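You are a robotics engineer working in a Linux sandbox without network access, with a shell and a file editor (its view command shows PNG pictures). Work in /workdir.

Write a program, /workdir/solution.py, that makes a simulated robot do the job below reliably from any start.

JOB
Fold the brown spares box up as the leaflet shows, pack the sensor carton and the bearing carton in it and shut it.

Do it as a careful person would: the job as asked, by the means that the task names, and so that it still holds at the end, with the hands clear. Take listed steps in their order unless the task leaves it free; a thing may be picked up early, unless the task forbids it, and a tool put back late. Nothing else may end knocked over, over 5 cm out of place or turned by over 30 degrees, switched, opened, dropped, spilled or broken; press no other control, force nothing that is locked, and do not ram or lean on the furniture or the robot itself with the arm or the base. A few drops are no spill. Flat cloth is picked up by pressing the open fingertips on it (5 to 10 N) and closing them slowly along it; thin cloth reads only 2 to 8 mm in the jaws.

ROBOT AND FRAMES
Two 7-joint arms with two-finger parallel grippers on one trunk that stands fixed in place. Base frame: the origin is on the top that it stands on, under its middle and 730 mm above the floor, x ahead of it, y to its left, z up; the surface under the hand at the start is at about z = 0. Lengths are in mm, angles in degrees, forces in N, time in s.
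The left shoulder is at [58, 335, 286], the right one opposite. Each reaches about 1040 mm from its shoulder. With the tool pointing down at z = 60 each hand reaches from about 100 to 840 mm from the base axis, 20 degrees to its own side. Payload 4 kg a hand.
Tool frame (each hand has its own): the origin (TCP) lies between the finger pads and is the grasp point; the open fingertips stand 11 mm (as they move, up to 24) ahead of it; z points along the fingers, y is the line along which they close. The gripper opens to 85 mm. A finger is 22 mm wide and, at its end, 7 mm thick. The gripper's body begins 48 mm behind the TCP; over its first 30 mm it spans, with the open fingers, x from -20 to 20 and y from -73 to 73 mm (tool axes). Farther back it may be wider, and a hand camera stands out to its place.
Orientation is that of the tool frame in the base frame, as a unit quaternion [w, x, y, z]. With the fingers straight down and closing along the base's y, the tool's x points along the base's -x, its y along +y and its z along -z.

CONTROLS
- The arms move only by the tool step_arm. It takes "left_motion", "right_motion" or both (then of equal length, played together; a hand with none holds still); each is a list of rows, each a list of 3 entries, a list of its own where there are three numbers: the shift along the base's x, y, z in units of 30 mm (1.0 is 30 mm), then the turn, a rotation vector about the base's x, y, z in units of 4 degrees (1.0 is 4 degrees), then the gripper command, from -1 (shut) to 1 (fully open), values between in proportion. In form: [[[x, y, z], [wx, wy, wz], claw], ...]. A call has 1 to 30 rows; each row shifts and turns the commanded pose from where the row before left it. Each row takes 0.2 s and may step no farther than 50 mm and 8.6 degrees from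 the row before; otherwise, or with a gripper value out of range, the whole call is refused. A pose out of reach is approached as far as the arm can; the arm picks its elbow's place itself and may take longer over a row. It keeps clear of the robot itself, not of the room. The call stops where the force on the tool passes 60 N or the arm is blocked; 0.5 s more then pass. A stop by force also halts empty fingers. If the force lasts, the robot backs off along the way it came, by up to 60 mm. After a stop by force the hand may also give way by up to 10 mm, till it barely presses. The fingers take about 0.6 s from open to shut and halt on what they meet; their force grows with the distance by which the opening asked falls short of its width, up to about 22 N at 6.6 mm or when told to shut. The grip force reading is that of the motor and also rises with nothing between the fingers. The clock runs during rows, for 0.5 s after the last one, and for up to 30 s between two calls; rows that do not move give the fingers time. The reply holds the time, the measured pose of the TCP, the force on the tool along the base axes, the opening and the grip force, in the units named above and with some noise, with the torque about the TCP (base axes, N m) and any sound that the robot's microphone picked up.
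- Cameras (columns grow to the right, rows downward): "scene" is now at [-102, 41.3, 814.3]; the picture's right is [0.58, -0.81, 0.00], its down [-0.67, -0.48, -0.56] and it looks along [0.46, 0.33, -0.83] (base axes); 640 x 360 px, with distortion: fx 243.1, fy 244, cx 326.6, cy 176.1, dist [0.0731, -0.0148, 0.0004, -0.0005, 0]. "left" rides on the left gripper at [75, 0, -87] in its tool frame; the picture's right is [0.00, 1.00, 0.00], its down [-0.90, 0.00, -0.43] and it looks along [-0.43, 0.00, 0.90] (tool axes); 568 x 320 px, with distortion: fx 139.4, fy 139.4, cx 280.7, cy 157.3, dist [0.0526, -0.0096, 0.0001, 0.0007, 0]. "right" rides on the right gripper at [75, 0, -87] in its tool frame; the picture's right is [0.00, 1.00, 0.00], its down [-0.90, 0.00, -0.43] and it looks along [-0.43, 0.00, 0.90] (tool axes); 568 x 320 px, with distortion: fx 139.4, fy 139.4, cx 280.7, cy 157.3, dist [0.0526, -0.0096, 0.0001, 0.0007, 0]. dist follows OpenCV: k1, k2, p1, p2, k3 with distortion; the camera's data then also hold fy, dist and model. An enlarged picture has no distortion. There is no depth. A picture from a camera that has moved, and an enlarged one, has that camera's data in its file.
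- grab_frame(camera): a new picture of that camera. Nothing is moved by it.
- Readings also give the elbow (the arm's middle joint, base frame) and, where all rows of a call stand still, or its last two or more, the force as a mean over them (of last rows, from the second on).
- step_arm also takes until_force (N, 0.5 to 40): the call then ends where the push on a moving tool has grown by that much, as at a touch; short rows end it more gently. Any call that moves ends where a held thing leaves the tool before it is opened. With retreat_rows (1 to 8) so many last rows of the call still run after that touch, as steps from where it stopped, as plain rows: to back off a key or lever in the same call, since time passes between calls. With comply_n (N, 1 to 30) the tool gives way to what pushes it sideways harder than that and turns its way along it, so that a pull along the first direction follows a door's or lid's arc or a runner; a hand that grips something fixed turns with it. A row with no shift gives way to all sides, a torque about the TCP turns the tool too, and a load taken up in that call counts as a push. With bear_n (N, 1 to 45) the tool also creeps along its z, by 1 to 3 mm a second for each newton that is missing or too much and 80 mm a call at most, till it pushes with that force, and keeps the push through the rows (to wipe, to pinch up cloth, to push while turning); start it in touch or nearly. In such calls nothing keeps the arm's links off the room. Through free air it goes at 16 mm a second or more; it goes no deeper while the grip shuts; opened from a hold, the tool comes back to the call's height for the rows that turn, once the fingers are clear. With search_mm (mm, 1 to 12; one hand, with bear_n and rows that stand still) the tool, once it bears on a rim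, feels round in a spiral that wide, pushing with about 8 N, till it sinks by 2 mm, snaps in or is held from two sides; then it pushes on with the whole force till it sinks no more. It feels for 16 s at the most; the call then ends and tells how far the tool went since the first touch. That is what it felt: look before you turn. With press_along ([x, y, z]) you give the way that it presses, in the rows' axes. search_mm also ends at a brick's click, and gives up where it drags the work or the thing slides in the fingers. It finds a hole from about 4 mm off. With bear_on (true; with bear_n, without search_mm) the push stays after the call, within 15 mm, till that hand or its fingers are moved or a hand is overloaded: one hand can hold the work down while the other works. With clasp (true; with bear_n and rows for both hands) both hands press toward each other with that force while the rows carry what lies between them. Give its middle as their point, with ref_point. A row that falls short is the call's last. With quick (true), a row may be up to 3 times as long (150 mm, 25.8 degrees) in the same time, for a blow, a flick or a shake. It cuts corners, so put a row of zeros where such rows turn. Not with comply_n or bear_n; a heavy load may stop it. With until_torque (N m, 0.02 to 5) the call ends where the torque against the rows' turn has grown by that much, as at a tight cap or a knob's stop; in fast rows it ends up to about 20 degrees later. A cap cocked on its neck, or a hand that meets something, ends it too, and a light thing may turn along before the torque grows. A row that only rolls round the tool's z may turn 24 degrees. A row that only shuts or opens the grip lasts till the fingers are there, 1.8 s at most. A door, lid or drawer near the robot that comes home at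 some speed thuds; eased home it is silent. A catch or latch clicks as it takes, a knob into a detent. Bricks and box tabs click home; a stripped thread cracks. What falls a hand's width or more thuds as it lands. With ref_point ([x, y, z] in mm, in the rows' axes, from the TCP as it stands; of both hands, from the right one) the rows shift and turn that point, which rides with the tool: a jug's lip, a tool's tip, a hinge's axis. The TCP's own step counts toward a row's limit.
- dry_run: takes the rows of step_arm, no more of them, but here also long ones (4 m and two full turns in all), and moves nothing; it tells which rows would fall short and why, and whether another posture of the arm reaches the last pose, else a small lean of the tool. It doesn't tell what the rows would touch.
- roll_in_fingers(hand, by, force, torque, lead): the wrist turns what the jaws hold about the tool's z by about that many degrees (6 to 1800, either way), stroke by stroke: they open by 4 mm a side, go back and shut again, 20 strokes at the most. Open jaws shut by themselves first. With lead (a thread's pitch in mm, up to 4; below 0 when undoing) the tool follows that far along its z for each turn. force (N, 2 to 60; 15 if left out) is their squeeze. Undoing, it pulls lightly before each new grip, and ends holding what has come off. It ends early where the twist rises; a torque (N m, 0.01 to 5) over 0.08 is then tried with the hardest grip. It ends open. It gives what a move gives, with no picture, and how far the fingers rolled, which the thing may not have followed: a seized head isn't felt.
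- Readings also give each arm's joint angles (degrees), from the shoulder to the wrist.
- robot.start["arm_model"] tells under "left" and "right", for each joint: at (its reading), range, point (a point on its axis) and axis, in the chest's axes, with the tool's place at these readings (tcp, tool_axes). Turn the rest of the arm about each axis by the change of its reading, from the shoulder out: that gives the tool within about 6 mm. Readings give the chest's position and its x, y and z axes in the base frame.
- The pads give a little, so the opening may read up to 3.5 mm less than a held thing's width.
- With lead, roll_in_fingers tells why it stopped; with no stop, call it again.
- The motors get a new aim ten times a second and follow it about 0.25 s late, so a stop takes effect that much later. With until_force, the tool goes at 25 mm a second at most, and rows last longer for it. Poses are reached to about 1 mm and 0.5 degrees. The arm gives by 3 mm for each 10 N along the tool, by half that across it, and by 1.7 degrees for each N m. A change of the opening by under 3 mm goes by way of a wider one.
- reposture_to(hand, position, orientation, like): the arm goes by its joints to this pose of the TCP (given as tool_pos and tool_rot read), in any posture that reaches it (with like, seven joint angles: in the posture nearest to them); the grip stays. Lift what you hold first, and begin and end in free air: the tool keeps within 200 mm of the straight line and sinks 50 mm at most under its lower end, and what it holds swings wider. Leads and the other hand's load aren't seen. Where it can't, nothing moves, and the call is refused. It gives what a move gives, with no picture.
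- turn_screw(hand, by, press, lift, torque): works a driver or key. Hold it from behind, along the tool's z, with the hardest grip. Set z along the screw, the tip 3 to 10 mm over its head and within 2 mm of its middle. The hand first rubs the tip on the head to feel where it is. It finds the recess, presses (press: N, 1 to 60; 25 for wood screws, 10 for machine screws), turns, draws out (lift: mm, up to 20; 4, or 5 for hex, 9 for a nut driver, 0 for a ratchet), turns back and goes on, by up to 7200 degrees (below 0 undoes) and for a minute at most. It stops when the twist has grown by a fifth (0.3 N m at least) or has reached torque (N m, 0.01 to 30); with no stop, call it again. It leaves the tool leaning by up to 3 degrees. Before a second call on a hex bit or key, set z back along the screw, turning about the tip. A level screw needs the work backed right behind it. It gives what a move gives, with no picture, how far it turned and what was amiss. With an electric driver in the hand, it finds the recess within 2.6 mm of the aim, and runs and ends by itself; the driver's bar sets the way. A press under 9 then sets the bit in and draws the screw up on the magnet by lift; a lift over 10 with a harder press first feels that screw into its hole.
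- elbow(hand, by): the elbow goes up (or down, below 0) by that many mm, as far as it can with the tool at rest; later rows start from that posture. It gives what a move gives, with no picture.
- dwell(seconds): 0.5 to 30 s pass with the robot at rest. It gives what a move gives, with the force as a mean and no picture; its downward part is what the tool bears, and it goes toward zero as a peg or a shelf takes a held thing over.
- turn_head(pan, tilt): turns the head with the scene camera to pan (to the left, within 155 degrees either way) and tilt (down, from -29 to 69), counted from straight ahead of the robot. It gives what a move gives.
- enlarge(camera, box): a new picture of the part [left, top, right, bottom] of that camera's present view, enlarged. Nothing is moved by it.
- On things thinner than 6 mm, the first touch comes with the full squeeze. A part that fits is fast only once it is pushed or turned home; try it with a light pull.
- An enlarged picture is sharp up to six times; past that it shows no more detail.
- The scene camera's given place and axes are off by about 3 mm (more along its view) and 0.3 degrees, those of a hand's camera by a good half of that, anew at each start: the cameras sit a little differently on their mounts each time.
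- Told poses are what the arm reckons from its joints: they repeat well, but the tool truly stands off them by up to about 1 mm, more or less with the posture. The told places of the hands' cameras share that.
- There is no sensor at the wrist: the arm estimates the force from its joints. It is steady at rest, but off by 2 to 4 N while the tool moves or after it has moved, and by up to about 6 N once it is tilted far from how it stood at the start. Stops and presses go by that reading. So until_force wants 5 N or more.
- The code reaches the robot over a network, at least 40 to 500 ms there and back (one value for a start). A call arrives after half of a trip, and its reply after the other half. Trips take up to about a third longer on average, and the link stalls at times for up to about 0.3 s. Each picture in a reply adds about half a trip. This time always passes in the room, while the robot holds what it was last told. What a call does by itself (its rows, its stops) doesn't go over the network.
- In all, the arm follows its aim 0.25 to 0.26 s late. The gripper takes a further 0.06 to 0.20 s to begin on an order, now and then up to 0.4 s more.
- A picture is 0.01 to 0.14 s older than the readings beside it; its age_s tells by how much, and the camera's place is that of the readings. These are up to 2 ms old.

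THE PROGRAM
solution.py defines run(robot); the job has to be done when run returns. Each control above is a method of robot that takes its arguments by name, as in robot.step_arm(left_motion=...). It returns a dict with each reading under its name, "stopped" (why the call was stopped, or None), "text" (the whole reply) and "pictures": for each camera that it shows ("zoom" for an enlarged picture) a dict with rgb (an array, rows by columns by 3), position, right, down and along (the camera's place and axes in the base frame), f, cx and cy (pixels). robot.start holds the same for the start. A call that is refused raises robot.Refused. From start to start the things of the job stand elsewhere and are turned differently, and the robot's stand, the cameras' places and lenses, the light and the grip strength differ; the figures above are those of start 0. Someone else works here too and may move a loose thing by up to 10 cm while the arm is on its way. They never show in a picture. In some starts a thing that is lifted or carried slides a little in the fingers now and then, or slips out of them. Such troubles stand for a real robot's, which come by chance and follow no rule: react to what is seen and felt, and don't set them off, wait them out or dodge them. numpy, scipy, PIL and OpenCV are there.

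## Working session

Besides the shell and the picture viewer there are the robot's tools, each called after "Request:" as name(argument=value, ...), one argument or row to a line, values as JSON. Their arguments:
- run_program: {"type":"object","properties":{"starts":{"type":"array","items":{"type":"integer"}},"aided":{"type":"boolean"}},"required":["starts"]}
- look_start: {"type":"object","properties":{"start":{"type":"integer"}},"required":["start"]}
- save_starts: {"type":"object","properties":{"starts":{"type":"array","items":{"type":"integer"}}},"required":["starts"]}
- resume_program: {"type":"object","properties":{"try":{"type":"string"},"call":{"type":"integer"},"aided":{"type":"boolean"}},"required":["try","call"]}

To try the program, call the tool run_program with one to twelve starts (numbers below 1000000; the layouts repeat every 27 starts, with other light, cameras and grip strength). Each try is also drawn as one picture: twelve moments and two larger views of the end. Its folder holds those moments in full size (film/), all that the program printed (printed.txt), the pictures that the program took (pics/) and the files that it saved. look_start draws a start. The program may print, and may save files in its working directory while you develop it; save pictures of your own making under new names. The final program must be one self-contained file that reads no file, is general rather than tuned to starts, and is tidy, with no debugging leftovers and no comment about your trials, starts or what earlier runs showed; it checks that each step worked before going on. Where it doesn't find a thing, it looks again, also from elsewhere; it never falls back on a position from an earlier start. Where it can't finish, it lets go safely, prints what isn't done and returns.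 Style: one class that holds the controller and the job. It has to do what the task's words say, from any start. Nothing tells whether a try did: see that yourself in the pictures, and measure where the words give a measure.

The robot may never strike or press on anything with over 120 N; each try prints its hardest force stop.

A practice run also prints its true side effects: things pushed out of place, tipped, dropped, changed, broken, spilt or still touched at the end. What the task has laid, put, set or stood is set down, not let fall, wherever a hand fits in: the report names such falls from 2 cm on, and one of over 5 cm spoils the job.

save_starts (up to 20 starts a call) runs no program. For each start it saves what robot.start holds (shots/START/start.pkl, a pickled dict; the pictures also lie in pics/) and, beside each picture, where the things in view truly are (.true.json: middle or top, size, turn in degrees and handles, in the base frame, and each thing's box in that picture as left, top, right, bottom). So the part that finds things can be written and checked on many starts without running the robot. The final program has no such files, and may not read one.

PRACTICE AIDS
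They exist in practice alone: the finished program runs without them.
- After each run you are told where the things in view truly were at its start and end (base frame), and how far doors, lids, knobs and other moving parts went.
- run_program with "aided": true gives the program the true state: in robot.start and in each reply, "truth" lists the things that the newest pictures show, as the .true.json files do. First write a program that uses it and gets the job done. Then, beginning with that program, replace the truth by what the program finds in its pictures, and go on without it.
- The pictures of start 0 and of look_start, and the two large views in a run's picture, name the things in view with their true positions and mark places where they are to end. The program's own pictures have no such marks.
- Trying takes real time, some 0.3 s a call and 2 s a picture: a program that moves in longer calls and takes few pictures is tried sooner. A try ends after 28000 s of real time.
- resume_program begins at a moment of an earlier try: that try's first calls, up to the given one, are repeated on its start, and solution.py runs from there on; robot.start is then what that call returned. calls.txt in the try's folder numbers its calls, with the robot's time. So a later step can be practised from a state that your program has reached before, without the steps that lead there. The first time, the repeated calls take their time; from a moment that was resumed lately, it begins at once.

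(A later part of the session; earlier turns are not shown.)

```bash
cd /workdir && sed -n 380,720p dev/parts/c_job.py
```

```text
            return self.at(point, turn(np.cross(UP, outward), lean) @ axes, contact)

        self.travel({hand: self.at(hinge + outward * (length + 9) + UP * 8, axes, contact, 0)},
                    0 if self.aim[hand][0][2] < 80 else 100)
        self.go(hand, self.at(hinge + outward * (length + 8) - UP * 1.2, axes, contact), step=12)
        self.go(hand, *map(behind, (*range(12, 40, 4), *np.linspace(40, min(end, 135), 14))), step=8)
        if end > 135:
            self.go(hand, *map(behind, range(142, end + 1, 7)), step=3)
        self.wait(5)
        self.go(hand, *map(behind, np.linspace(end, min(105, end - 45), 5)), step=15)
        self.shift(hand, outward * 35 + UP * 10, step=15)

    def fold(self, hand, name, middle, length, axes, end, folded):
        """Folds a panel that lies on the table. Folded tells where the hinges then come to rest."""
        hinge, outward = np.array([*middle, 0.]), PANELS[name][2]
        for attempt in range(4):
            felt = self.bite(hand, hinge, outward, length, axes) if self.angles[name] < 25 else 0
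            if felt is not None or attempt:
                self.sweep(hand, hinge + outward * (felt or 0), outward, length, axes, end)
            self.look(hand, [{name: 0}, {name: 30}, folded])
            if self.angles[name] == folded[name]:
                return
        raise RuntimeError(f'the {name} does not stay up')

    def fold_sides(self):
        """Each side is bent right over, so that it springs back to upright. That splays its ears."""
        for hand, sign in SIGN.items():
            self.hold(OTHER[hand], -32 * sign, 0)
            self.fold(hand, f'{hand} side', (86.3 * sign, 0), 48, attitude(0), 170,
                      {f'{hand} side': 94, f'{hand} front ear': -43, f'{hand} back ear': -43})

    def fold_ear(self, hand, end, height, lean):
        """Sweeps an ear round the corner of its side and well past square."""
        name = f'{hand} {end} ear'
        out, ahead = U * SIGN[hand], PANELS[name][2]

        def behind(angle):
            along, normal = ahead * cos(angle) - out * sin(angle), out * cos(angle) + ahead * sin(angle)
            gap = CARD / 2 + 8 * abs(sin(angle)) + 10 * abs(cos(angle))
            return self.at(out * 86.3 + ahead * 63 + UP * height + along * 30 + normal * gap, attitude(0, lean), opening=0)

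        for _ in range(3):
            self.travel({hand: behind(-65)}, 85)
            self.go(hand, *map(behind, range(-50, 141, 10)), step=10)
            self.wait(4)
            self.go(hand, *map(behind, range(140, 59, -20)), (behind(60)[0] + 55 * UP, None, None), step=15)
            self.look(hand, [{name: angle} for angle in (-43, 0, 30, 84)])
            if self.angles[name] == 84:
                self.angles[f'{hand} side'] = 90
                return
        raise RuntimeError(f'the {name} does not stay in')

    def square_side(self, hand):
        """Pushes a side in till its front ear lies on the floor of the box."""
        sign = SIGN[hand]

        def outside(angle):
            return self.at([sign * (87.8 + 34 * cos(angle)), -20, 35], attitude(0, (5 * sign, 0)),
                           [-FINGER_HALF_WIDTH * sign, 0, finger_length(0)], 0)

        self.travel({hand: outside(62)}, 85)
        self.go(hand, outside(93), outside(93), outside(62), step=4)

    def fold_front_ears(self):
        for hand in reversed(HANDS):
            if self.pressing != OTHER[hand]:
                self.hold(OTHER[hand], -32 * SIGN[hand], 0)
            self.fold_ear(hand, 'front', 8, (7 * SIGN[hand], -7))
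            self.square_side(hand)

    def roll_front(self):
        """With the inner wall's edge between the open jaws, rolls the three front panels up and over."""
        def jaws(v, z, lean, opening):
            axes = attitude(0, (0, -lean))
            return self.at([10, v, z], axes, [0, np.sign(axes[1, 1]) * opening / 2, finger_length(opening)], opening)

        self.travel({'left': jaws(-181, 25, 27, 50)})
        self.go('left', jaws(-181, -22, 27, 50), jaws(-158, -22, 31, 50), step=15)
        for way in ((-152, 5, 33, 50), (-140, 22, 33, 50), (-117, 45, 36, 50), (-92, 64, 42, 50), (-68, 74, 48, 50),
                    (-45, 72, 48, 50), (-32, 58, 38, 47), (-28, 42, 22, 44), (-34, 26, 8, 35), (-45, 18, 0, 23)):
            self.go('left', jaws(*way), step=8, twist=3)
        self.go('left', jaws(-58, 18, 0, 10), step=8)

    def lock_front(self):
        """Squeezes the wall while lifting it, so that its tabs clear the floor, then presses them home."""
        self.grip('left', 0)
        for _ in range(9):
            self.shift('left', [0, -0.9, 2])
            if self.width('left') < 11:
                break
        squeezed = self.width('left') < 12.5
        self.shift('left', [0, 0, 21 - self.tip('left', [0, 0, finger_length(0)])[2]], step=2.5)
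        self.grip('left', 25)
        self.shift('left', [0, 0, 60])
        if not squeezed:
            return False
        self.heard = ''
        self.travel({'left': self.at([10, -59, 58], attitude(0), opening=0)}, 0)
        self.go('left', *[self.at([10, -59, z], attitude(0)) for z in (40, 40, 40)], step=3)
        self.shift('left', [0, 0, 44])
        return 'click' in self.heard

    def fold_front(self):
        self.hold('right', -10, 30, (-10, 20), 90)
        self.roll_front()
        for _ in range(3):
            locked = self.lock_front()
            self.look('left', [{}, FRONT_ROLLED])
            if not self.angles['front wall']:
                self.roll_front()
            elif locked:
                return
            else:
                self.travel({'left': self.at([10, -56, 20], attitude(0), opening=45)})
        raise RuntimeError('the tabs of the front wall do not click home')

    def fold_back_ears(self):
        wrists = [('left', (115, 69)), ('left', (110, 50)), ('right', (-40, 345))]
        self.slide_to(self.best_place((400, 245, 92), (self.table_edge - 125, self.table_edge - 55), wrists))
        self.unpinch()
        for hand in reversed(HANDS):
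            self.hold(OTHER[hand], -25 * SIGN[hand], -10)
            self.fold_ear(hand, 'back', 14, (10, -8) if hand == 'left' else (-7, 7))

    def crease_lid(self):
        """The flap is left short of square: its spring against the front wall keeps the lid shut."""
        self.hold('right', -35, 150)
        self.fold('left', 'left wing', (82, 172), 40, attitude(0, (0, -18)), 177, {'left wing': 101})
        self.hold('left', 25, 135, (15, -15))
        self.fold('right', 'right wing', (-82, 185), 40, attitude(0), 177, {'right wing': 101})
        self.hold('left', -25, 140, (20, -20))
        self.fold('right', 'flap', (-30, 238), 39, attitude(90), 115, {'flap': 61})

    def lift_lid(self):
        """Breaks the back wall's crease by lifting lid and wall as one, held by a wing."""
        axes = turn(V, 7) @ attitude(90, (0, 35))
        hinge, wing = np.array([-82, 66.5, CARD / 2]), turn(V, 7) @ [0, 108, 31]

        def on_wing(angle, back=0, opening=None):
            swing = turn(U, angle)
            return self.at(hinge + swing @ (wing - axes[:, 2] * back), swing @ axes, [0, 0, 0], opening)

        self.travel({'right': on_wing(0, 45, 36)}, 110)
        self.go('right', on_wing(0), step=15)
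        self.grip('right', 0)
        lifted = self.width('right') > 1.5 and self.go('right', *map(on_wing, range(3, 60, 3)))
        if lifted:
            self.wait(3)
        self.grip('right', 30)
        position, tool = self.aim['right']
        self.go('right', (position - 45 * tool[:, 2], None, None))

    def behind_lid(self, wall):
        """The right finger under the lid's far edge, with the lid in line with the back wall."""
        axes = attitude(90, (-10, np.interp(wall, [10, 45], [19, 25])))
        point = on_lid(-30, wall, 0, 124.5) - 25 * np.array([0, sin(25), cos(25)])
        if wall == 0:
            point = [-30, 251, 8]
        return self.at(point, axes, toe(axes, V), 0)

    def against_lid(self, wall, lid, along, lean=25, share=0, opening=0):
        """The right finger on the lid's outside. With share the hand turns from side-on to closing along V."""
        axes = attitude(90 - 90 * share, (12 * share - 12, lean))
        normal = np.array([0, sin(wall + lid), -cos(wall + lid)])
        facing = np.clip(20 * normal @ axes, -1, 1)
        contact = [-FINGER_HALF_WIDTH * facing[0], -(6 + opening / 2) * facing[1], finger_length(opening)]
        return self.at(on_lid(20 * share - 30, wall, lid, along), axes, contact, opening)

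    def raise_back_wall(self):
        wrists = [('right', (-86, 358)), ('right', (-10, 294))]
        self.slide_to(self.best_place((385, 255, 105), (self.table_edge - 135, self.table_edge - 70), wrists))
        for _ in range(4):
            if not self.angles['back wall']:
                self.lift_lid()
            else:
                self.travel({'right': self.behind_lid(0)}, 170)
                self.go('right', *map(self.behind_lid, range(10, 66, 5)), step=10)
                self.go('right', self.against_lid(75, 5, 90), self.against_lid(85, 8, 75), self.against_lid(93, 12, 60), step=8)
                self.wait(5)
                self.go('right', self.against_lid(75, 0, 85), *map(self.behind_lid, range(60, 19, -10)), step=15)
            self.look('right', [{'back wall': angle} for angle in (0, 15, 25, 37, 45, 53)], 220)
            if self.angles['back wall'] > 30:
                self.unpinch()
                return
        raise RuntimeError('the back wall does not stay up')

    # --------------------------------------------------------------- packing

    def in_box(self, pose, margin):
        u, v, _ = unplace(self.box, np.array([pose[0], pose[1], 0]))
        return abs(u) < 85 + margin and abs(v) < 62 + margin

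    def locate(self, name, near=None):
        """Measures a carton from straight above, after finding it from farther up if need be."""
        overviews = [(330, 525, 260), (330, 330, 280), (220, 600, 260), (400, 200, 280)]
        for _ in range(10):
            if near is None and overviews:
                self.travel({'left': (np.array(overviews.pop(0), float), attitude(90), 0)}, 200)
            elif near is not None:
                outward = azimuth(near[:2] - SHOULDER['left'][:2])
                axes = attitude(outward, reachable_lean('left', near[:2] - 20 * turn(UP, outward)[:2, 0]))
                self.travel({'left': touching([*near[:2], 215], axes, [75, 0, -87], OPEN)}, 130)
            else:
                break
            view = self.view('left') if near is None else self.close_view('left', np.array([*near[:2], 20]), 95)
            carton = find_carton(view, name, CARD if near is not None and self.in_box(near, 0) else 0)
            if carton and near is not None and carton.misfit < 9 and np.linalg.norm((carton.pose - near)[:2]) < 15:
                return carton.pose
            near = carton.pose if carton else None
        raise RuntimeError(f'the {name} is not to be seen')

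    def pick(self, name, pose):
        """Grips a carton across its length. False if it has been moved or the grip missed."""
        length = CARTONS[name][0]
        outward = azimuth(pose[:2] - SHOULDER['left'][:2])
        camera = outward + (pose[2] - outward) % 180 - 90
        cramped = np.linalg.norm(pose[:2] - SHOULDER['left'][:2]) < WRIST_NEAREST
        axes = attitude(camera, reachable_lean('left', pose[:2]) if cramped else (0, 0))
        opening = min(OPEN, length + 20)
        height = 5 + CARD * self.in_box(pose, 0) + abs(axes[2, :2]) @ [FINGER_HALF_WIDTH, opening / 2]

        def over(rise):
            return touching([*pose[:2], height + rise], axes, [0, 0, finger_length(length - 6)], opening)

        self.travel({'left': over(55)}, 110)
        again = find_carton(self.view('left'), name)
        if again and np.linalg.norm((again.pose - pose)[:2]) > 12:
            return False
        self.go('left', over(25), step=15)
        if self.go('left', over(0), step=5, until_force=10):
            self.grip('left', 0)
            if abs(self.width('left') - length + 1.5) < 5:
                if not cramped:
                    self.carrying = name
                    return True
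                ahead = np.sqrt((WRIST_NEAREST + 15) ** 2 - (pose[1] - SHOULDER['left'][1]) ** 2)
                self.go('left', (self.aim['left'][0] + U * (SHOULDER['left'][0] + ahead - pose[0]), None, None), step=10)
            self.grip('left', opening)
        self.shift('left', [0, 0, 60])
        return False

    def put(self, name):
        """Carries the carton low to the box, lifts it over the side and sets it down on the floor."""
        length, _, _, _, v = CARTONS[name]
        axes, level = attitude(-90), self.aim['left'][0][2]
        start = unplace(self.box, self.aim['left'][0])
        legs = [(self.at([0, v, level + 66], axes, [0, 0, 0]), level + 66)]
        if start[0] > 200:
            legs.insert(0, (self.at([195, np.clip(start[1], -40, 60), level + 36], axes, [0, 0, 0]), level + 36))
        for goal, height in legs:
            if not self.go('left', *self.route('left', goal, height), step=25) or self.width('left') < length - 10:
                break
        else:
            self.shift('left', [0, 0, -40], step=10)
            self.shift('left', [0, 0, -30], step=3, until_force=7)
        if self.width('left') > length - 10 and self.aim['left'][0][2] > level + 30:
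            raise RuntimeError(f'the way of the {name} is blocked')
        self.grip('left', min(OPEN, length + 12))
        self.carrying = None
        self.shift('left', [0, 0, 70], step=20)

    def pack(self, name):
        length, width, *_ = CARTONS[name]
        corners = np.array([(1, 1, 0), (1, -1, 0), (-1, -1, 0), (-1, 1, 0)]) * (length / 2, width / 2, 0)
        near = None
        for _ in range(7):
            self.look('left', height=190)
            pose = self.locate(name, near)
            u, v, _ = unplace(self.box, place(pose, corners)).T
            if abs(u).max() < 76 and -52 < v.min() and v.max() < 57:
                return
            near = pose
            if self.pick(name, pose):
                self.put(name)
                near = self.measured('left')[0]
        raise RuntimeError(f'the {name} could not be set into the box')

    # -------------------------------------------------------------- shutting

    def astride(self, lid, back=0):
        """One right finger behind the back wall and the other on the lid."""
        slope = 90 - lid
        axes = attitude(0, (0, slope + np.degrees(np.arcsin((12 * cos(slope) - 1.5 * sin(slope)) / OPEN))))
        return self.at([-10, 68 + back, 38], axes, [0, OPEN / 2 * np.sign(axes[1, 1]), finger_length(OPEN)], OPEN)

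    def on_flap(self, lid, flap, along=25, off=CARD / 2):
        """Both left fingertips on the outside of the flap."""
        slope = 90 + lid + flap
        point = on_lid(0, 90, lid, 124.5, 0) + [0, along * cos(slope) + off * sin(slope), along * sin(slope) - off * cos(slope)]
        return self.at(point, attitude(-90, (0, -20)), [-FINGER_HALF_WIDTH, 0, finger_length(OPEN)], OPEN)

    def lower_lid(self):
        """The left hand steadies the box while the right one stands the back wall up and tips the lid forward."""
        self.travel({'left': self.at([0, -61, 62], attitude(-90, (0, -35)), [-FINGER_HALF_WIDTH, 0, finger_length(OPEN)], OPEN)})
        self.bear('left', 12)
        self.look('right', height=220)
        self.travel({'right': self.behind_lid(20)}, 220)
        self.go('right', *map(self.behind_lid, range(25, 66, 5)), step=12)
        self.go('right', *[self.against_lid(*way) for way in ((80, 8, 85), (92, 15, 70), (92, 35, 65, 22), (92, 48, 65, 22))], step=7)
        self.go('right', *[self.against_lid(91, 48, 65, 22 + 8 * share, share) for share in np.linspace(0, 1, 13)])
        self.go('right', *[self.against_lid(91, 48, 65 + 20 * share, 30, 1, OPEN * share) for share in np.linspace(0, 1, 9)])
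        self.go('right', self.astride(52, 6), self.astride(54), step=6, twist=3)
        self.go('right', self.astride(62), twist=2)
        self.release([0, -35, 25])

    def tuck_flap(self):
        """The left hand bends the flap in behind the front wall, and the right one presses the lid home."""
        self.go('left', self.on_flap(62, 55, off=25), self.on_flap(62, 55), step=12)
        self.go('left', *[self.on_flap(62, flap) for flap in range(60, 126, 5)], step=4)
        lids = np.linspace(63, 75, 7)
        self.move({'left': [self.on_flap(lid, 124, 22) for lid in lids], 'right': [self.astride(lid) for lid in lids]})
        self.shift('left', [0, -30, 15], step=6)
        self.shift('left', [40, -20, 60])
        for lid in (80, 85, 90):
            self.go('right', self.astride(lid), self.astride(lid), twist=2)
            if self.force('right')[2] > 15:
                break
        self.wait(5)
        self.go('right', self.astride(74), self.astride(74, 12), step=3, twist=2)
        self.shift('right', [0, 60, 130], step=15)

    def shut(self):
        states = [{'back wall': 89, 'lid': 92, 'flap': 90, 'left wing': 90, 'right wing': 90}]
        states += [{'back wall': wall, 'lid': lid, 'flap': 60, 'left wing': 95, 'right wing': 95}
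                   for wall, lid in ((86, 82), (80, 72), (65, 60), (52, 52), (50, 25), (45, 0))]
        for _ in range(3):
            self.look('left', height=220)
            self.lower_lid()
            self.tuck_flap()
            self.wait(3)
            self.look('right', states, 220)
            angles = self.look('left', states, 220).angles
            if angles['back wall'] + angles['lid'] > 174:
                return
        raise RuntimeError('the lid does not stay shut')


def run(robot):
    BoxPacker(robot).run()
```

```bash
cd /workdir && cat dev/hooks.py dev/build.sh dev/off.py dev/fake.py dev/maps.py dev/x_drag.py dev/t_start.py
```

```text
# ---------------------------------------------------------------- development only
import pickle, traceback
np.set_printoptions(precision=1, suppress=True, linewidth=200)
RESCUE = True
TRUE = {n: 'brown spares box ' + n.replace('left', 'R_').replace('right', 'left').replace('R_', 'right').replace('wing', 'lid wing').replace('flap', 'lid flap') for n in PANELS if n != 'base'}
ABBR = lambda n: ''.join(w[0] for w in n.split()).upper() if ' ' in n else n[:3].upper()


class Dev(BoxPacker):
    def __init__(self, robot):
        self.T = {}; self.file = open('log.txt', 'w', buffering=1); self.pics = []; self.n = 0; self.records = []; self.depth = 0
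        super().__init__(robot); self.note(robot.start)

    def note(self, reply):
        for t in reply.get('truth') or []: self.T[t['name']] = t

    def log(self, *a):
        print(f"{self.n:4d} {self.reading['time_s']:4.0f}s", *a, file=self.file)

    def call(self, control, **kw):
        r = super().call(control, **kw); self.n += 1; self.note(r)
        extra = [l[:170] for l in r['text'].split('\n') if not l.startswith(('left_', 'right_', 'chest', 'head pan', 'time_s', 'left joints', 'right joints', 'stops so'))]
        if extra and control == 'step_arm': self.log('   >>', extra)
        if control in ('grab_frame', 'enlarge'):
            self.pics.append(dict(n=self.n, control=control, camera=kw['camera'], picture={k: (cv2.imencode('.png', v)[1] if k == 'rgb' else v) for k, v in list(r['pictures'].values())[0].items()},
                                  box=None if self.box is None else np.array(self.box), angles=dict(self.angles), true=self.truepose(), trueangles=self.trueangles(), offset=self.camera_offset[kw['camera']].copy(),
                                  cartons={c: self.T.get(c) for c in CARTONS}, stack=[f.name for f in traceback.extract_stack() if f.name in vars(BoxPacker)]))
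        return r

    def truepose(self):
        b = self.T.get('brown spares box')
        if not b: return None
        P, Q = [(0, 0)], [b['centre'][:2]]
        for n, p in (('left side', (86.3, 0)), ('right side', (-86.3, 0)), ('front wall', (0, -66.5)), ('back wall', (0, 66.5))):
            if TRUE[n] in self.T: P.append(p); Q.append(self.T[TRUE[n]]['pivot'][:2])
        P, Q = np.pad(np.array(P, float), ((0, 0), (0, 1))), np.array(Q); x0 = np.array([*b['centre'][:2], b['yaw']])
        ok = np.linalg.norm(place(x0, P)[:, :2] - Q, axis=1) < 2.2
        return least_squares(lambda x: np.r_[(place(x, P[ok])[:, :2] - Q[ok]).ravel(), x[2] - b['yaw']], x0).x

    def trueangles(self): return {n: self.T[t]['now'] for n, t in TRUE.items() if t in self.T}

    def err(self, pose):
        t = self.truepose()
        return np.array([*unplace(t, np.array([*pose[:2], 0]))[:2], wrap(pose[2] - t[2])]) if t is not None else np.zeros(3)

    def state(self):
        t = self.truepose()
        return '' if t is None else ' '.join(f'{ABBR(n)}={a:.0f}' for n, a in self.trueangles().items() if abs(a) > 1.5) + f" @{t} t{self.T['brown spares box']['tilt']}"

    def fit(self, views, guesses=({},)):
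        before = dict(self.angles); r = super().fit(views, guesses); self.pics[-1]['guesses'] = guesses
        chosen = {ABBR(n): a for n, a in self.angles.items() if a != before[n]}
        self.log('   fit', self.pics[-1]['camera'], 'FAILED' if not r else f'err {self.err(r.pose)} share {r.share:.2f}', chosen or '', '|', self.state())
        if RESCUE and self.T:
            true = self.trueangles(); keys = set().union(*guesses)
            best = min(({**before, **g} for g in guesses), key=lambda a: sum(abs(a[k] - true.get(k, a[k])) for k in keys))
            if not r and np.linalg.norm(self.err(self.box)) > 15: return r
            if not r or best != self.angles or np.linalg.norm(self.err(r.pose)) > 4.5:
                self.log('   RESCUE', {ABBR(k): best[k] for k in keys}); t = self.truepose(); t[2] = self.box[2] + wrap(t[2] - self.box[2])
                self.box, self.angles = t, best
                return SimpleNamespace(pose=t, angles={**best, **true})
        return r

    def survey(self):
        super().survey(); self.log('   table edge', self.table_edge)
        if RESCUE and self.T:
            edge = 508 if self.T.get('orange t-shirt', {'corners': [[0]]})['corners'][0][0] > 468 else 458
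            if abs(edge - self.table_edge) > 8: self.log('   RESCUE edge', edge); self.table_edge = edge

    def locate(self, name, near=None):
        try: pose = super().locate(name, near)
        except RuntimeError:
            if not (RESCUE and self.T): raise
            self.log('   RESCUE carton'); t = self.T[name]; return np.array([*t['centre'][:2], t['yaw']])
        t = self.T.get(name)
        if t: self.log('   carton', name, 'err', pose[:2] - t['centre'][:2], f"{(pose[2] - t['yaw'] + 90) % 180 - 90:.1f}", 'true', t['centre'], t['tilt'], 'in box', unplace(self.truepose(), np.array(t['centre'])))
        return pose


def _wrap(name):
    method = getattr(Dev, name)
    def wrapped(self, *a, **k):
        short = [x if isinstance(x, (str, int)) else '.' for x in a]
        r = method(self, *a, **k)
        self.log(name, *short, '->', r, ' '.join(f"{h[0]}:F{np.array(self.reading[h + '_force'])} w{self.width(h)}" for h in HANDS), '|', self.state())
        return r
    setattr(Dev, name, wrapped)


for _n in 'best_place drag calibrate hold pinch slide_to bite sweep fold fold_ear square_side roll_front lock_front lift_lid raise_back_wall pick put lower_lid tuck_flap shut'.split(): _wrap(_n)


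def run(robot):
    job = Dev(robot)
    try:
        (globals().get('RESUME') or Dev.run)(job)
    except Exception:
        print(traceback.format_exc()[-900:]); job.log(traceback.format_exc())
    finally:
        job.log('offsets', job.camera_offset); print('END', job.reading['time_s'], job.state())
        pickle.dump(job.pics, open('pics.pkl', 'wb'))
#!/bin/bash
cd /workdir; cat dev/parts/a_geometry.py dev/parts/b_vision.py dev/parts/c_job.py > dev/job.py
if [ "$1" = final ]; then cp dev/job.py solution.py; else cat dev/job.py dev/hooks.py $1 > solution.py; fi
python3 -c "import ast;ast.parse(open('solution.py').read())"
import sys,pickle; sys.path.insert(0,'dev')
exec(open('dev/parts/a_geometry.py').read()+open('dev/parts/b_vision.py').read())
np.set_printoptions(precision=1,suppress=True,linewidth=200)
def load(run):
    P=pickle.load(open(f'runs/{run}/pics.pkl','rb'))
    for p in P: p['picture']['rgb']=cv2.imdecode(p['picture']['rgb'],1)
    return {p['n']:p for p in P}
def err(p,pose): return np.array([*unplace(p['true'],np.array([*pose[:2],0]))[:2],wrap(pose[2]-p['true'][2])])
def undist(p):
    c=p['picture']; K=np.array([[c['f'],0,c['cx']-.5],[0,c.get('fy',c['f']),c['cy']-.5],[0,0,1]])
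    return np.ascontiguousarray(cv2.undistort(c['rgb'],K,c.get('dist'))[...,::-1])
def draw(p,pose=None,angles=None,k=1,v=None):
    v=v or make_view(p['picture'],p['offset']); im=cv2.resize(undist(p),None,fx=k,fy=k)
    pose=p['true'] if pose is None else pose; angles={**p['angles'],**p['trueangles']} if angles is None else angles
    m=match_outline(v,pose,angles,2)
    for c in cv2.findContours(silhouette(v,pose,angles,k).astype(np.uint8),cv2.RETR_LIST,cv2.CHAIN_APPROX_NONE)[0]: cv2.polylines(im,[c],True,(255,0,255),1)
    for q,s in zip(m.pixels,m.shift): cv2.circle(im,tuple(((q+.5)*k-.5).round().astype(int).tolist()),1,(0,255,0) if abs(s)<1 else (0,0,255),-1)
    cv2.putText(im,f"{p['n']} {p['camera']}",(4,14),0,.5,(0,255,255),1); return im
def sheet(ims,n,out='pics/g.png'):
    ims=[cv2.resize(i,ims[0].shape[1::-1]) for i in ims]; ims+=[ims[0]*0]*(-len(ims)%n)
    cv2.imwrite(out,np.vstack([np.hstack(ims[i:i+n]) for i in range(0,len(ims),n)]))
import sys,pickle; sys.path.insert(0,'dev')
exec(open('dev/job.py').read())
np.set_printoptions(precision=1,suppress=True,linewidth=200)
class R:
    class Refused(Exception): pass
    def __init__(s):
        s.start=pickle.load(open('shots/11/start.pkl','rb')); s.r=dict(s.start); s.t=0; s.calls=0; s.worst={}
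    def step_arm(s,**k):
        s.calls+=1; s.t+=0.5+0.2*max(len(k.get(h+'_motion',[])) for h in HANDS)
        for h in HANDS:
            for d,w,g in k.get(h+'_motion',[]):
                assert np.linalg.norm(d)*30<=50 and np.linalg.norm(w)*4<=8.6 and abs(g)<=1,(d,w,g)
                q=s.r[h+'_tool_rot']; Rm=Rotation.from_rotvec(np.array(w)*4,degrees=True)*Rotation.from_quat([*q[1:],q[0]]); q=Rm.as_quat()
                s.r[h+'_tool_rot']=[q[3],*q[:3]]; p=s.r[h+'_tool_pos']=list(np.array(s.r[h+'_tool_pos'])+np.array(d)*30); s.r[h+'_gripper_width']=max(s.fakew,(g+1)*42.5)
                wr=np.array(p)-310*Rm.as_matrix()[:,2]; D=np.linalg.norm(wr-SHOULDER[h]); col=np.linalg.norm((wr-SHOULDER[OTHER[h]])[:2])
                e=s.worst.setdefault((s.tag,h),[999,0,999,999,0]); rel=abs(wrap(camera_and_lean(Rm.as_matrix())[0]-azimuth(wr-SHOULDER[h])))
                e[:]=min(e[0],D),max(e[1],D),min(e[2],col),min(e[3],wr[0]),max(e[4],rel)
        s.r['text']='heard: click'; return s.r
    def dwell(s,seconds): s.t+=seconds; return s.r
class F(BoxPacker):
    def view(s,c): s.robot.pics+=1
    def fit(s,v,g=({},)):
        g=g[0] if 'lid' in g[0] else ({'back wall':15 if not s.angles['back wall'] else 45} if 'back wall' in g[0] else g[-1])
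        s.angles={**s.angles,**g}; return SimpleNamespace(angles=s.angles)
    def force(s,h): return np.array([5*SIGN[h],5,0])
    def locate(s,n,near=None):
        s.robot.fakew=CARTONS[n][0]-2
        return np.array([*near[:2],s.box[2]]) if near is not None else np.array([260,560,30.])
for edge,Y in((458,250),(508,290)):
    r=R(); r.fakew=0; r.pics=0; j=F(r); j.table_edge=edge; j.room=np.full((141,226),100,np.float32); j.box=np.array([300,330,200.]); r.tag='drag'
    find_carton=lambda *a:None
    for i in range(3): j.drag(j.plan_drag(np.array([max(350,edge-137),Y,90.]))); print(j.box)
    for n in 'fold_sides fold_front_ears fold_front fold_back_ears crease_lid raise_back_wall'.split():
        r.tag=n; r.fakew=9.7; getattr(j,n)(); print(n,j.box,round(r.t),r.calls,r.pics)
    r.tag='pack'; [j.pack(c) for c in CARTONS]; r.tag='shut'; j.shut(); print(round(r.t),r.calls,r.pics)
    for k,v in r.worst.items(): print(k,np.round(v))
import json,numpy as np,cv2,sys,glob
sys.path.insert(0,'dev'); from vis import *
half=[(82,-170),(82,-121),(87,-114.5),(87,-66.5),(89.5,-66),(89.5,-118),(121,-118),(132,-98),(134,-63),(134,63),(132,98),(121,118),(89.5,118),(89.5,66),(87,66.5),(87,113.5),(82,120),(122,163),(122,215),(82,230),(76,238),(67,277)]
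OUT=np.array(half+[(-u,v) for u,v in half[::-1]],float)
def truth(n):
    T={}
    for f in glob.glob(f'shots/{n}/pics/*.true.json'):
        t=json.load(open(f)); 
        for x in (t if isinstance(t,list) else t['things']): T[x['name']]=x
    return T
if __name__=='__main__':
  tiles=[]
  xs=np.arange(650,-150,-3.); ys=np.arange(800,-200,-3.)
  X,Y=np.meshgrid(xs,ys,indexing='ij')
  for n in range(27):
    T=truth(n); c=load(f'shots/{n}/pics/000_scene.png')
    uv=project(c,np.stack([X,Y,0*X],-1)).astype(np.float32)
    im=cv2.remap(np.ascontiguousarray(c['rgb'][:,:,::-1]),uv[...,0],uv[...,1],1)
    px=lambda P:np.c_[(800-P[:,1])/3,(650-P[:,0])/3].astype(np.int32)
    b=T['brown spares box']; a=np.radians(b['yaw']); R=np.array([[np.cos(a),-np.sin(a)],[np.sin(a),np.cos(a)]])
    cv2.polylines(im,[px(OUT@R.T+b['centre'][:2])],True,(0,255,0),1)
    s=f"{n}: box {b['centre'][0]:.0f},{b['centre'][1]:.0f} y{b['yaw']%360:.0f}"
    for k in('sensor carton','bearing carton'):
        if k in T:
            t=T[k]; a=np.radians(t['yaw']); R=np.array([[np.cos(a),-np.sin(a)],[np.sin(a),np.cos(a)]])
            cv2.polylines(im,[px(np.array([[1,1],[1,-1],[-1,-1],[-1,1]])*t['size'][:2]/2@R.T+t['centre'][:2])],True,(255,0,255),1); s+=f" {k[0]} {t['centre'][0]:.0f},{t['centre'][1]:.0f}"
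    if 'orange t-shirt' in T: s+=' T '+str([[int(v) for v in q[:2]] for q in T['orange t-shirt']['corners'] if q[1]>T['orange t-shirt']['centre'][1]])
    print(s,[k for k in T if 'spares' not in k and 'carton' not in k and 'shirt' not in k])
    cv2.circle(im,tuple(px(np.array([[60,330.]]))[0].tolist()),15,(0,0,255),1); cv2.putText(im,str(n),(4,16),0,.6,(0,255,255),2); tiles.append(im)
  for k in range(2):
    t=tiles[k*15:k*15+15]; t+=[t[0]*0]*(15-len(t))
    cv2.imwrite(f'pics/m{k}.png',np.vstack([np.hstack(t[i:i+5]) for i in range(0,15,5)]))


def RESUME(s):
    s.box = s.truepose(); s.opening = {h: 0 for h in HANDS}
    def trial(tag, pts, d, dyaw, opening=0, lean=0, press=3, step=8, cam=90):
        s.note(s.call('grab_frame', camera='right')); s.box = s.truepose(); p0 = s.box.copy(); n = int(max(np.hypot(*d), abs(dyaw) * 2) / step) + 1
        poses = np.linspace(p0, p0 + [*d, dyaw], n + 1); paths = {}
        P = sorted(pts, key=lambda p: -place(poses[n // 2], [*p, 0])[1])
        for h, p in zip(HANDS, P):
            paths[h] = []
            for q in place(poses, [[*p, 0]])[:, 0]:
                ax = attitude(cam, reachable_lean(h, q, [0, lean * SIGN[h]]))
                corner = 11 * abs(ax[2, 0]) + (6 + opening / 2) * abs(ax[2, 1])
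                paths[h].append(touching(q + UP * (CARD + corner - press), ax, opening=opening))
        s.travel({h: (p[0][0] + 12 * UP, p[0][1], opening) for h, p in paths.items()}, 60); s.wait(0.5)
        f0 = {h: np.array(s.reading[h + '_force']) for h in HANDS}
        F = lambda: ' '.join(f"{np.array(s.reading[h + '_force']) - f0[h]} dz{s.measured(h)[0][2] - s.aim[h][0][2]:.1f}" for h in HANDS)
        s.move({h: p[:1] for h, p in paths.items()}, step=4); a = F()
        s.move({h: p[1:] for h, p in paths.items()}); b = F()
        s.move({h: [(s.aim[h][0] + 40 * UP, None, None)] for h in HANDS})
        s.note(s.call('grab_frame', camera='right')); e = s.truepose() - p0; e[2] = wrap(e[2])
        print(tag, 'cmd', d, dyaw, 'got', e, '\n    ', a, '|', b, 'lean', [camera_and_lean(p[0][1])[1] for p in paths.values()])
    S = [(112, 0), (-112, 0)]; B = [(70, 70), (-70, -70)]; E = [(110, 90), (-110, -90)]
    trial('base lean12', B, (0, 0), 25, lean=12)
    trial('sides lean12', S, (0, 0), -25, lean=12)
    trial('sides lean0', S, (0, 0), 25)
    trial('sides lean0 p6', S, (0, 0), -25, press=6)
    trial('sides lean12 p6', S, (0, 0), 25, lean=12, press=6)
    trial('sides lean12 cam0', S, (0, 0), -25, lean=12, cam=0)
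    trial('sides open30', S, (0, 0), 25, opening=30)
    trial('ears lean12', E, (0, 0), -25, lean=12)
    trial('sides fast', S, (0, 0), 25, lean=12, step=25)
    trial('sides shift', S, (0, -50), 0, lean=12)
    trial('sides shift lean0', S, (0, 50), 0)
import sys,pickle,time; sys.path.insert(0,'dev')
exec(open('dev/parts/a_geometry.py').read()+open('dev/parts/b_vision.py').read())
from maps import truth
np.set_printoptions(precision=1,suppress=True,linewidth=200)
E=[]
for n in map(int,sys.argv[1:]) if sys.argv[1:] else range(27):
    s=pickle.load(open(f'shots/{n}/start.pkl','rb')); TT=truth(n); b=TT['brown spares box']; T=np.array([*b['centre'][:2],b['yaw']])
    vs={k:make_view(p) for k,p in s['pictures'].items()}
    e=lambda p:np.array([*(p-T)[:2],wrap(p[2]-T[2])])
    o=f'{n} edge {find_table_edge([vs["left"],vs["right"]])}'
    for k in HANDS:
        r=fit_box([vs[k]],T+[3,-3,1],{}); o+=f' | {k} {e(r.pose)} {r.share:.2f}'; E.append(e(r.pose))
    for c in CARTONS:
        r=find_carton(vs['left'],c); o+=f' {c[0]}:'+(f"{r.pose[:2]-TT[c]['centre'][:2]} m{r.misfit:.0f}" if r else 'None')
    print(o)
print(np.mean(E,0),np.std(E,0))
```

```bash
cd /workdir && python3 dev/maps.py && cat runs/035_start7/printed.txt | head -40
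```

```text
0: box 349,406 y110 s 360,631 b 250,593 T [[434, 63], [131, 96]] ['blue plug']
1: box 325,319 y103 s 428,523 b 224,538 T [[434, -37], [131, -4]] ['blue plug', 'yellow plug']
2: box 311,401 y97 s 291,626 b 135,612 T [[434, 63], [131, 96]] ['green plug', 'grey plug', 'yellow plug', 'blue plug', 'wiring chart']
3: box 284,398 y126 s 299,611 b 203,598 T [[434, 63], [131, 96]] ['blue plug', 'yellow plug', 'grey plug', 'green plug']
4: box 266,344 y97 s 407,539 b 196,549 T [[484, 13], [181, 46]] ['yellow plug', 'blue plug', 'grey plug', 'green plug', 'wiring chart']
5: box 358,335 y70 s 413,555 b 215,561 T [[484, 13], [181, 46]] ['yellow plug', 'blue plug', 'grey plug', 'green plug', 'wiring chart']
6: box 238,401 y69 s 311,572 b 225,608 T [[434, 64], [131, 96]] ['blue plug', 'grey plug', 'yellow plug', 'green plug']
7: box 224,334 y237 s 122,617 b 314,647 T [[434, 64], [131, 96]] ['green plug', 'grey plug', 'yellow plug', 'blue plug', 'wiring chart']
8: box 385,344 y187 s 445,574 b 247,550 T [[484, 13], [181, 46]] ['blue plug']
9: box 336,346 y83 s 391,533 b 199,516 T [[434, -37], [131, -4]] ['green plug', 'grey plug', 'yellow plug', 'blue plug', 'wiring chart']
10: box 248,264 y63 s 341,461 b 217,521 T [[434, -37], [131, -4]] ['blue plug', 'yellow plug']
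11: box 320,314 y85 s 229,518 b 396,543 T [[434, -37], [131, -4]] []
12: box 245,293 y53 s 373,486 b 224,504 T [[434, -37], [131, -4]] ['blue plug', 'yellow plug']
13: box 341,329 y73 s 368,504 b 264,516 T [[434, -37], [131, -4]] ['blue plug']
14: box 289,302 y69 s 373,486 b 228,516 T [[434, -36], [131, -4]] []
15: box 353,336 y203 s 363,630 b 222,619 T [[484, 114], [181, 146]] ['yellow plug', 'blue plug', 'grey plug', 'green plug']
16: box 274,430 y97 s 383,605 b 154,602 T [[434, 63], [131, 96]] ['green plug', 'grey plug', 'yellow plug', 'blue plug', 'wiring chart']
17: box 236,316 y129 s 392,507 b 184,515 T [[434, -37], [131, -4]] ['green plug', 'grey plug', 'yellow plug', 'blue plug', 'wiring chart']
18: box 233,321 y220 s 351,516 b 177,593 T [[434, 63], [131, 96]] ['green plug', 'grey plug', 'yellow plug', 'blue plug', 'wiring chart']
19: box 216,183 y103 s 346,400 b 209,412 ['blue plug', 'yellow plug', 'grey plug']
20: box 287,287 y97 s 373,516 b 244,548 T [[434, -37], [131, -4]] ['blue plug']
21: box 313,411 y90 s 125,610 b 258,617 T [[434, 63], [131, 96]] ['green plug', 'grey plug', 'yellow plug', 'blue plug', 'wiring chart']
22: box 304,346 y98 s 269,534 b 168,625 T [[484, 13], [181, 46]] ['green plug', 'grey plug', 'yellow plug', 'blue plug', 'wiring chart', 'box leaflet']
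23: box 308,391 y118 s 215,590 b 78,609 T [[434, 63], [131, 96]] ['grey plug', 'green plug', 'yellow plug', 'blue plug', 'box leaflet']
24: box 298,419 y115 s 373,620 b 174,605 T [[434, 64], [131, 96]] ['green plug', 'grey plug', 'yellow plug', 'blue plug', 'wiring chart', 'box leaflet']
25: box 233,223 y139 s 359,444 b 361,539 T [[434, -37], [132, -4]] []
26: box 245,416 y79 s 368,609 b 191,590 T [[434, 63], [131, 96]] ['blue plug', 'yellow plug', 'grey plug', 'green plug']
base lean12 cmd (0, 0) 25 got [-1.6 -4.8 14.6] 
     [ 2.2 -0.6  5.5] dz2.1 [-3.5 -0.4  4.8] dz3.6 | [1.1 3.8 5.7] dz1.9 [-2.9 -0.6  8.7] dz3.7 lean [array([ 5. , 13.3]), array([ -0., -12.])]
sides lean12 cmd (0, 0) -25 got [  1.2  -0.2 -12.7] 
     [ 0.1 -1.1  6. ] dz2.8 [-0.2 -2.5  6.3] dz3.6 | [-5.2  0.5  6. ] dz2.5 [ 0.4 -2.9  5.8] dz3.3 lean [array([-0., 12.]), array([ -0., -12.])]
sides lean0 cmd (0, 0) 25 got [-0.4  0.8 11.2] 
     [-2.4 -0.4  4.7] dz2.7 [-2.1 -2.4  3.7] dz3.6 | [0.5 2.7 5.6] dz2.2 [-4.7 -1.1  7.1] dz3.6 lean [array([-0., -0.]), array([-0., -0.])]
sides lean0 p6 cmd (0, 0) -25 got [  6.4  -0.6 -14.8] 
     [-1.4  0.5 16.5] dz5.7 [-1.7 -5.2  9.5] dz6.6 | [-8.3  1.3 18.6] dz5.7 [ 3.9 -1.2  8.6] dz6.5 lean [array([-0., -0.]), array([-0., -0.])]
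sides lean12 p6 cmd (0, 0) 25 got [-1.4  0.  14.9] 
     [-1.3 -1.3 15.1] dz5.2 [-1.  -1.  11.9] dz6.3 | [ 4.   1.9 11.8] dz5.3 [-7.5 -2.  13.2] dz6.5 lean [array([-0., 12.]), array([ -0., -12.])]
sides lean12 cam0 cmd (0, 0) -25 got [  0.6  -0.6 -12.7] 
     [1.  0.7 3.1] dz1.9 [-3.3 -0.1  4.9] dz3.0 | [-3.1  1.3  5.6] dz2.0 [ 1.2 -2.5  4.6] dz2.6 lean [array([-0., 12.]), array([ -0., -12.])]
sides open30 cmd (0, 0) 25 got [-0.2  0.4  9.9] 
     [ 0.1 -2.   5.4] dz2.8 [-2.2 -2.6  4.5] dz3.7 | [3.  0.3 3.8] dz2.6 [-5.8 -2.4  8. ] dz3.8 lean [array([-0., -0.]), array([-0., -0.])]
ears lean12 cmd (0, 0) -25 got [  6.6   4.6 -16. ] 
     [-0.1  1.7  5.6] dz1.8 [-1.  -0.6  3.7] dz1.9 | [-3.9 -0.3  7.6] dz2.7 [ 0.3 -0.2  3. ] dz2.4 lean [array([ 9.6, 15.6]), array([ -0., -12.])]
sides fast cmd (0, 0) 25 got [-3.6 -0.2  9.5] 
     [-0.7  0.6  7.2] dz2.5 [-1.3 -1.8  4.2] dz3.4 | [4.3 1.4 6.3] dz2.7 [-1.5 -3.5  6.8] dz3.7 lean [array([-0., 12.]), array([ -0., -12.])]
sides shift cmd (0, -50) 0 got [  1.4 -38.   -0.3] 
     [-0.9 -0.7  8.6] dz2.5 [-2.3 -1.   6.5] dz3.6 | [ 0.6  3.7 10.2] dz2.7 [1.5 2.4 5.3] dz3.4 lean [array([-0., 12.]), array([ -0., -12.])]
sides shift lean0 cmd (0, 50) 0 got [ 0.4 39.2  0.2] 
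     [0.1 0.4 7.4] dz2.7 [-1.2 -1.7  7.6] dz3.6 | [ 0.7 -3.8  8.7] dz2.7 [-1.  -2.7  7.6] dz3.6 lean [array([-0., -0.]), array([-0., -0.])]
END 243.6  @[367.  252.6  98.1] t0
```

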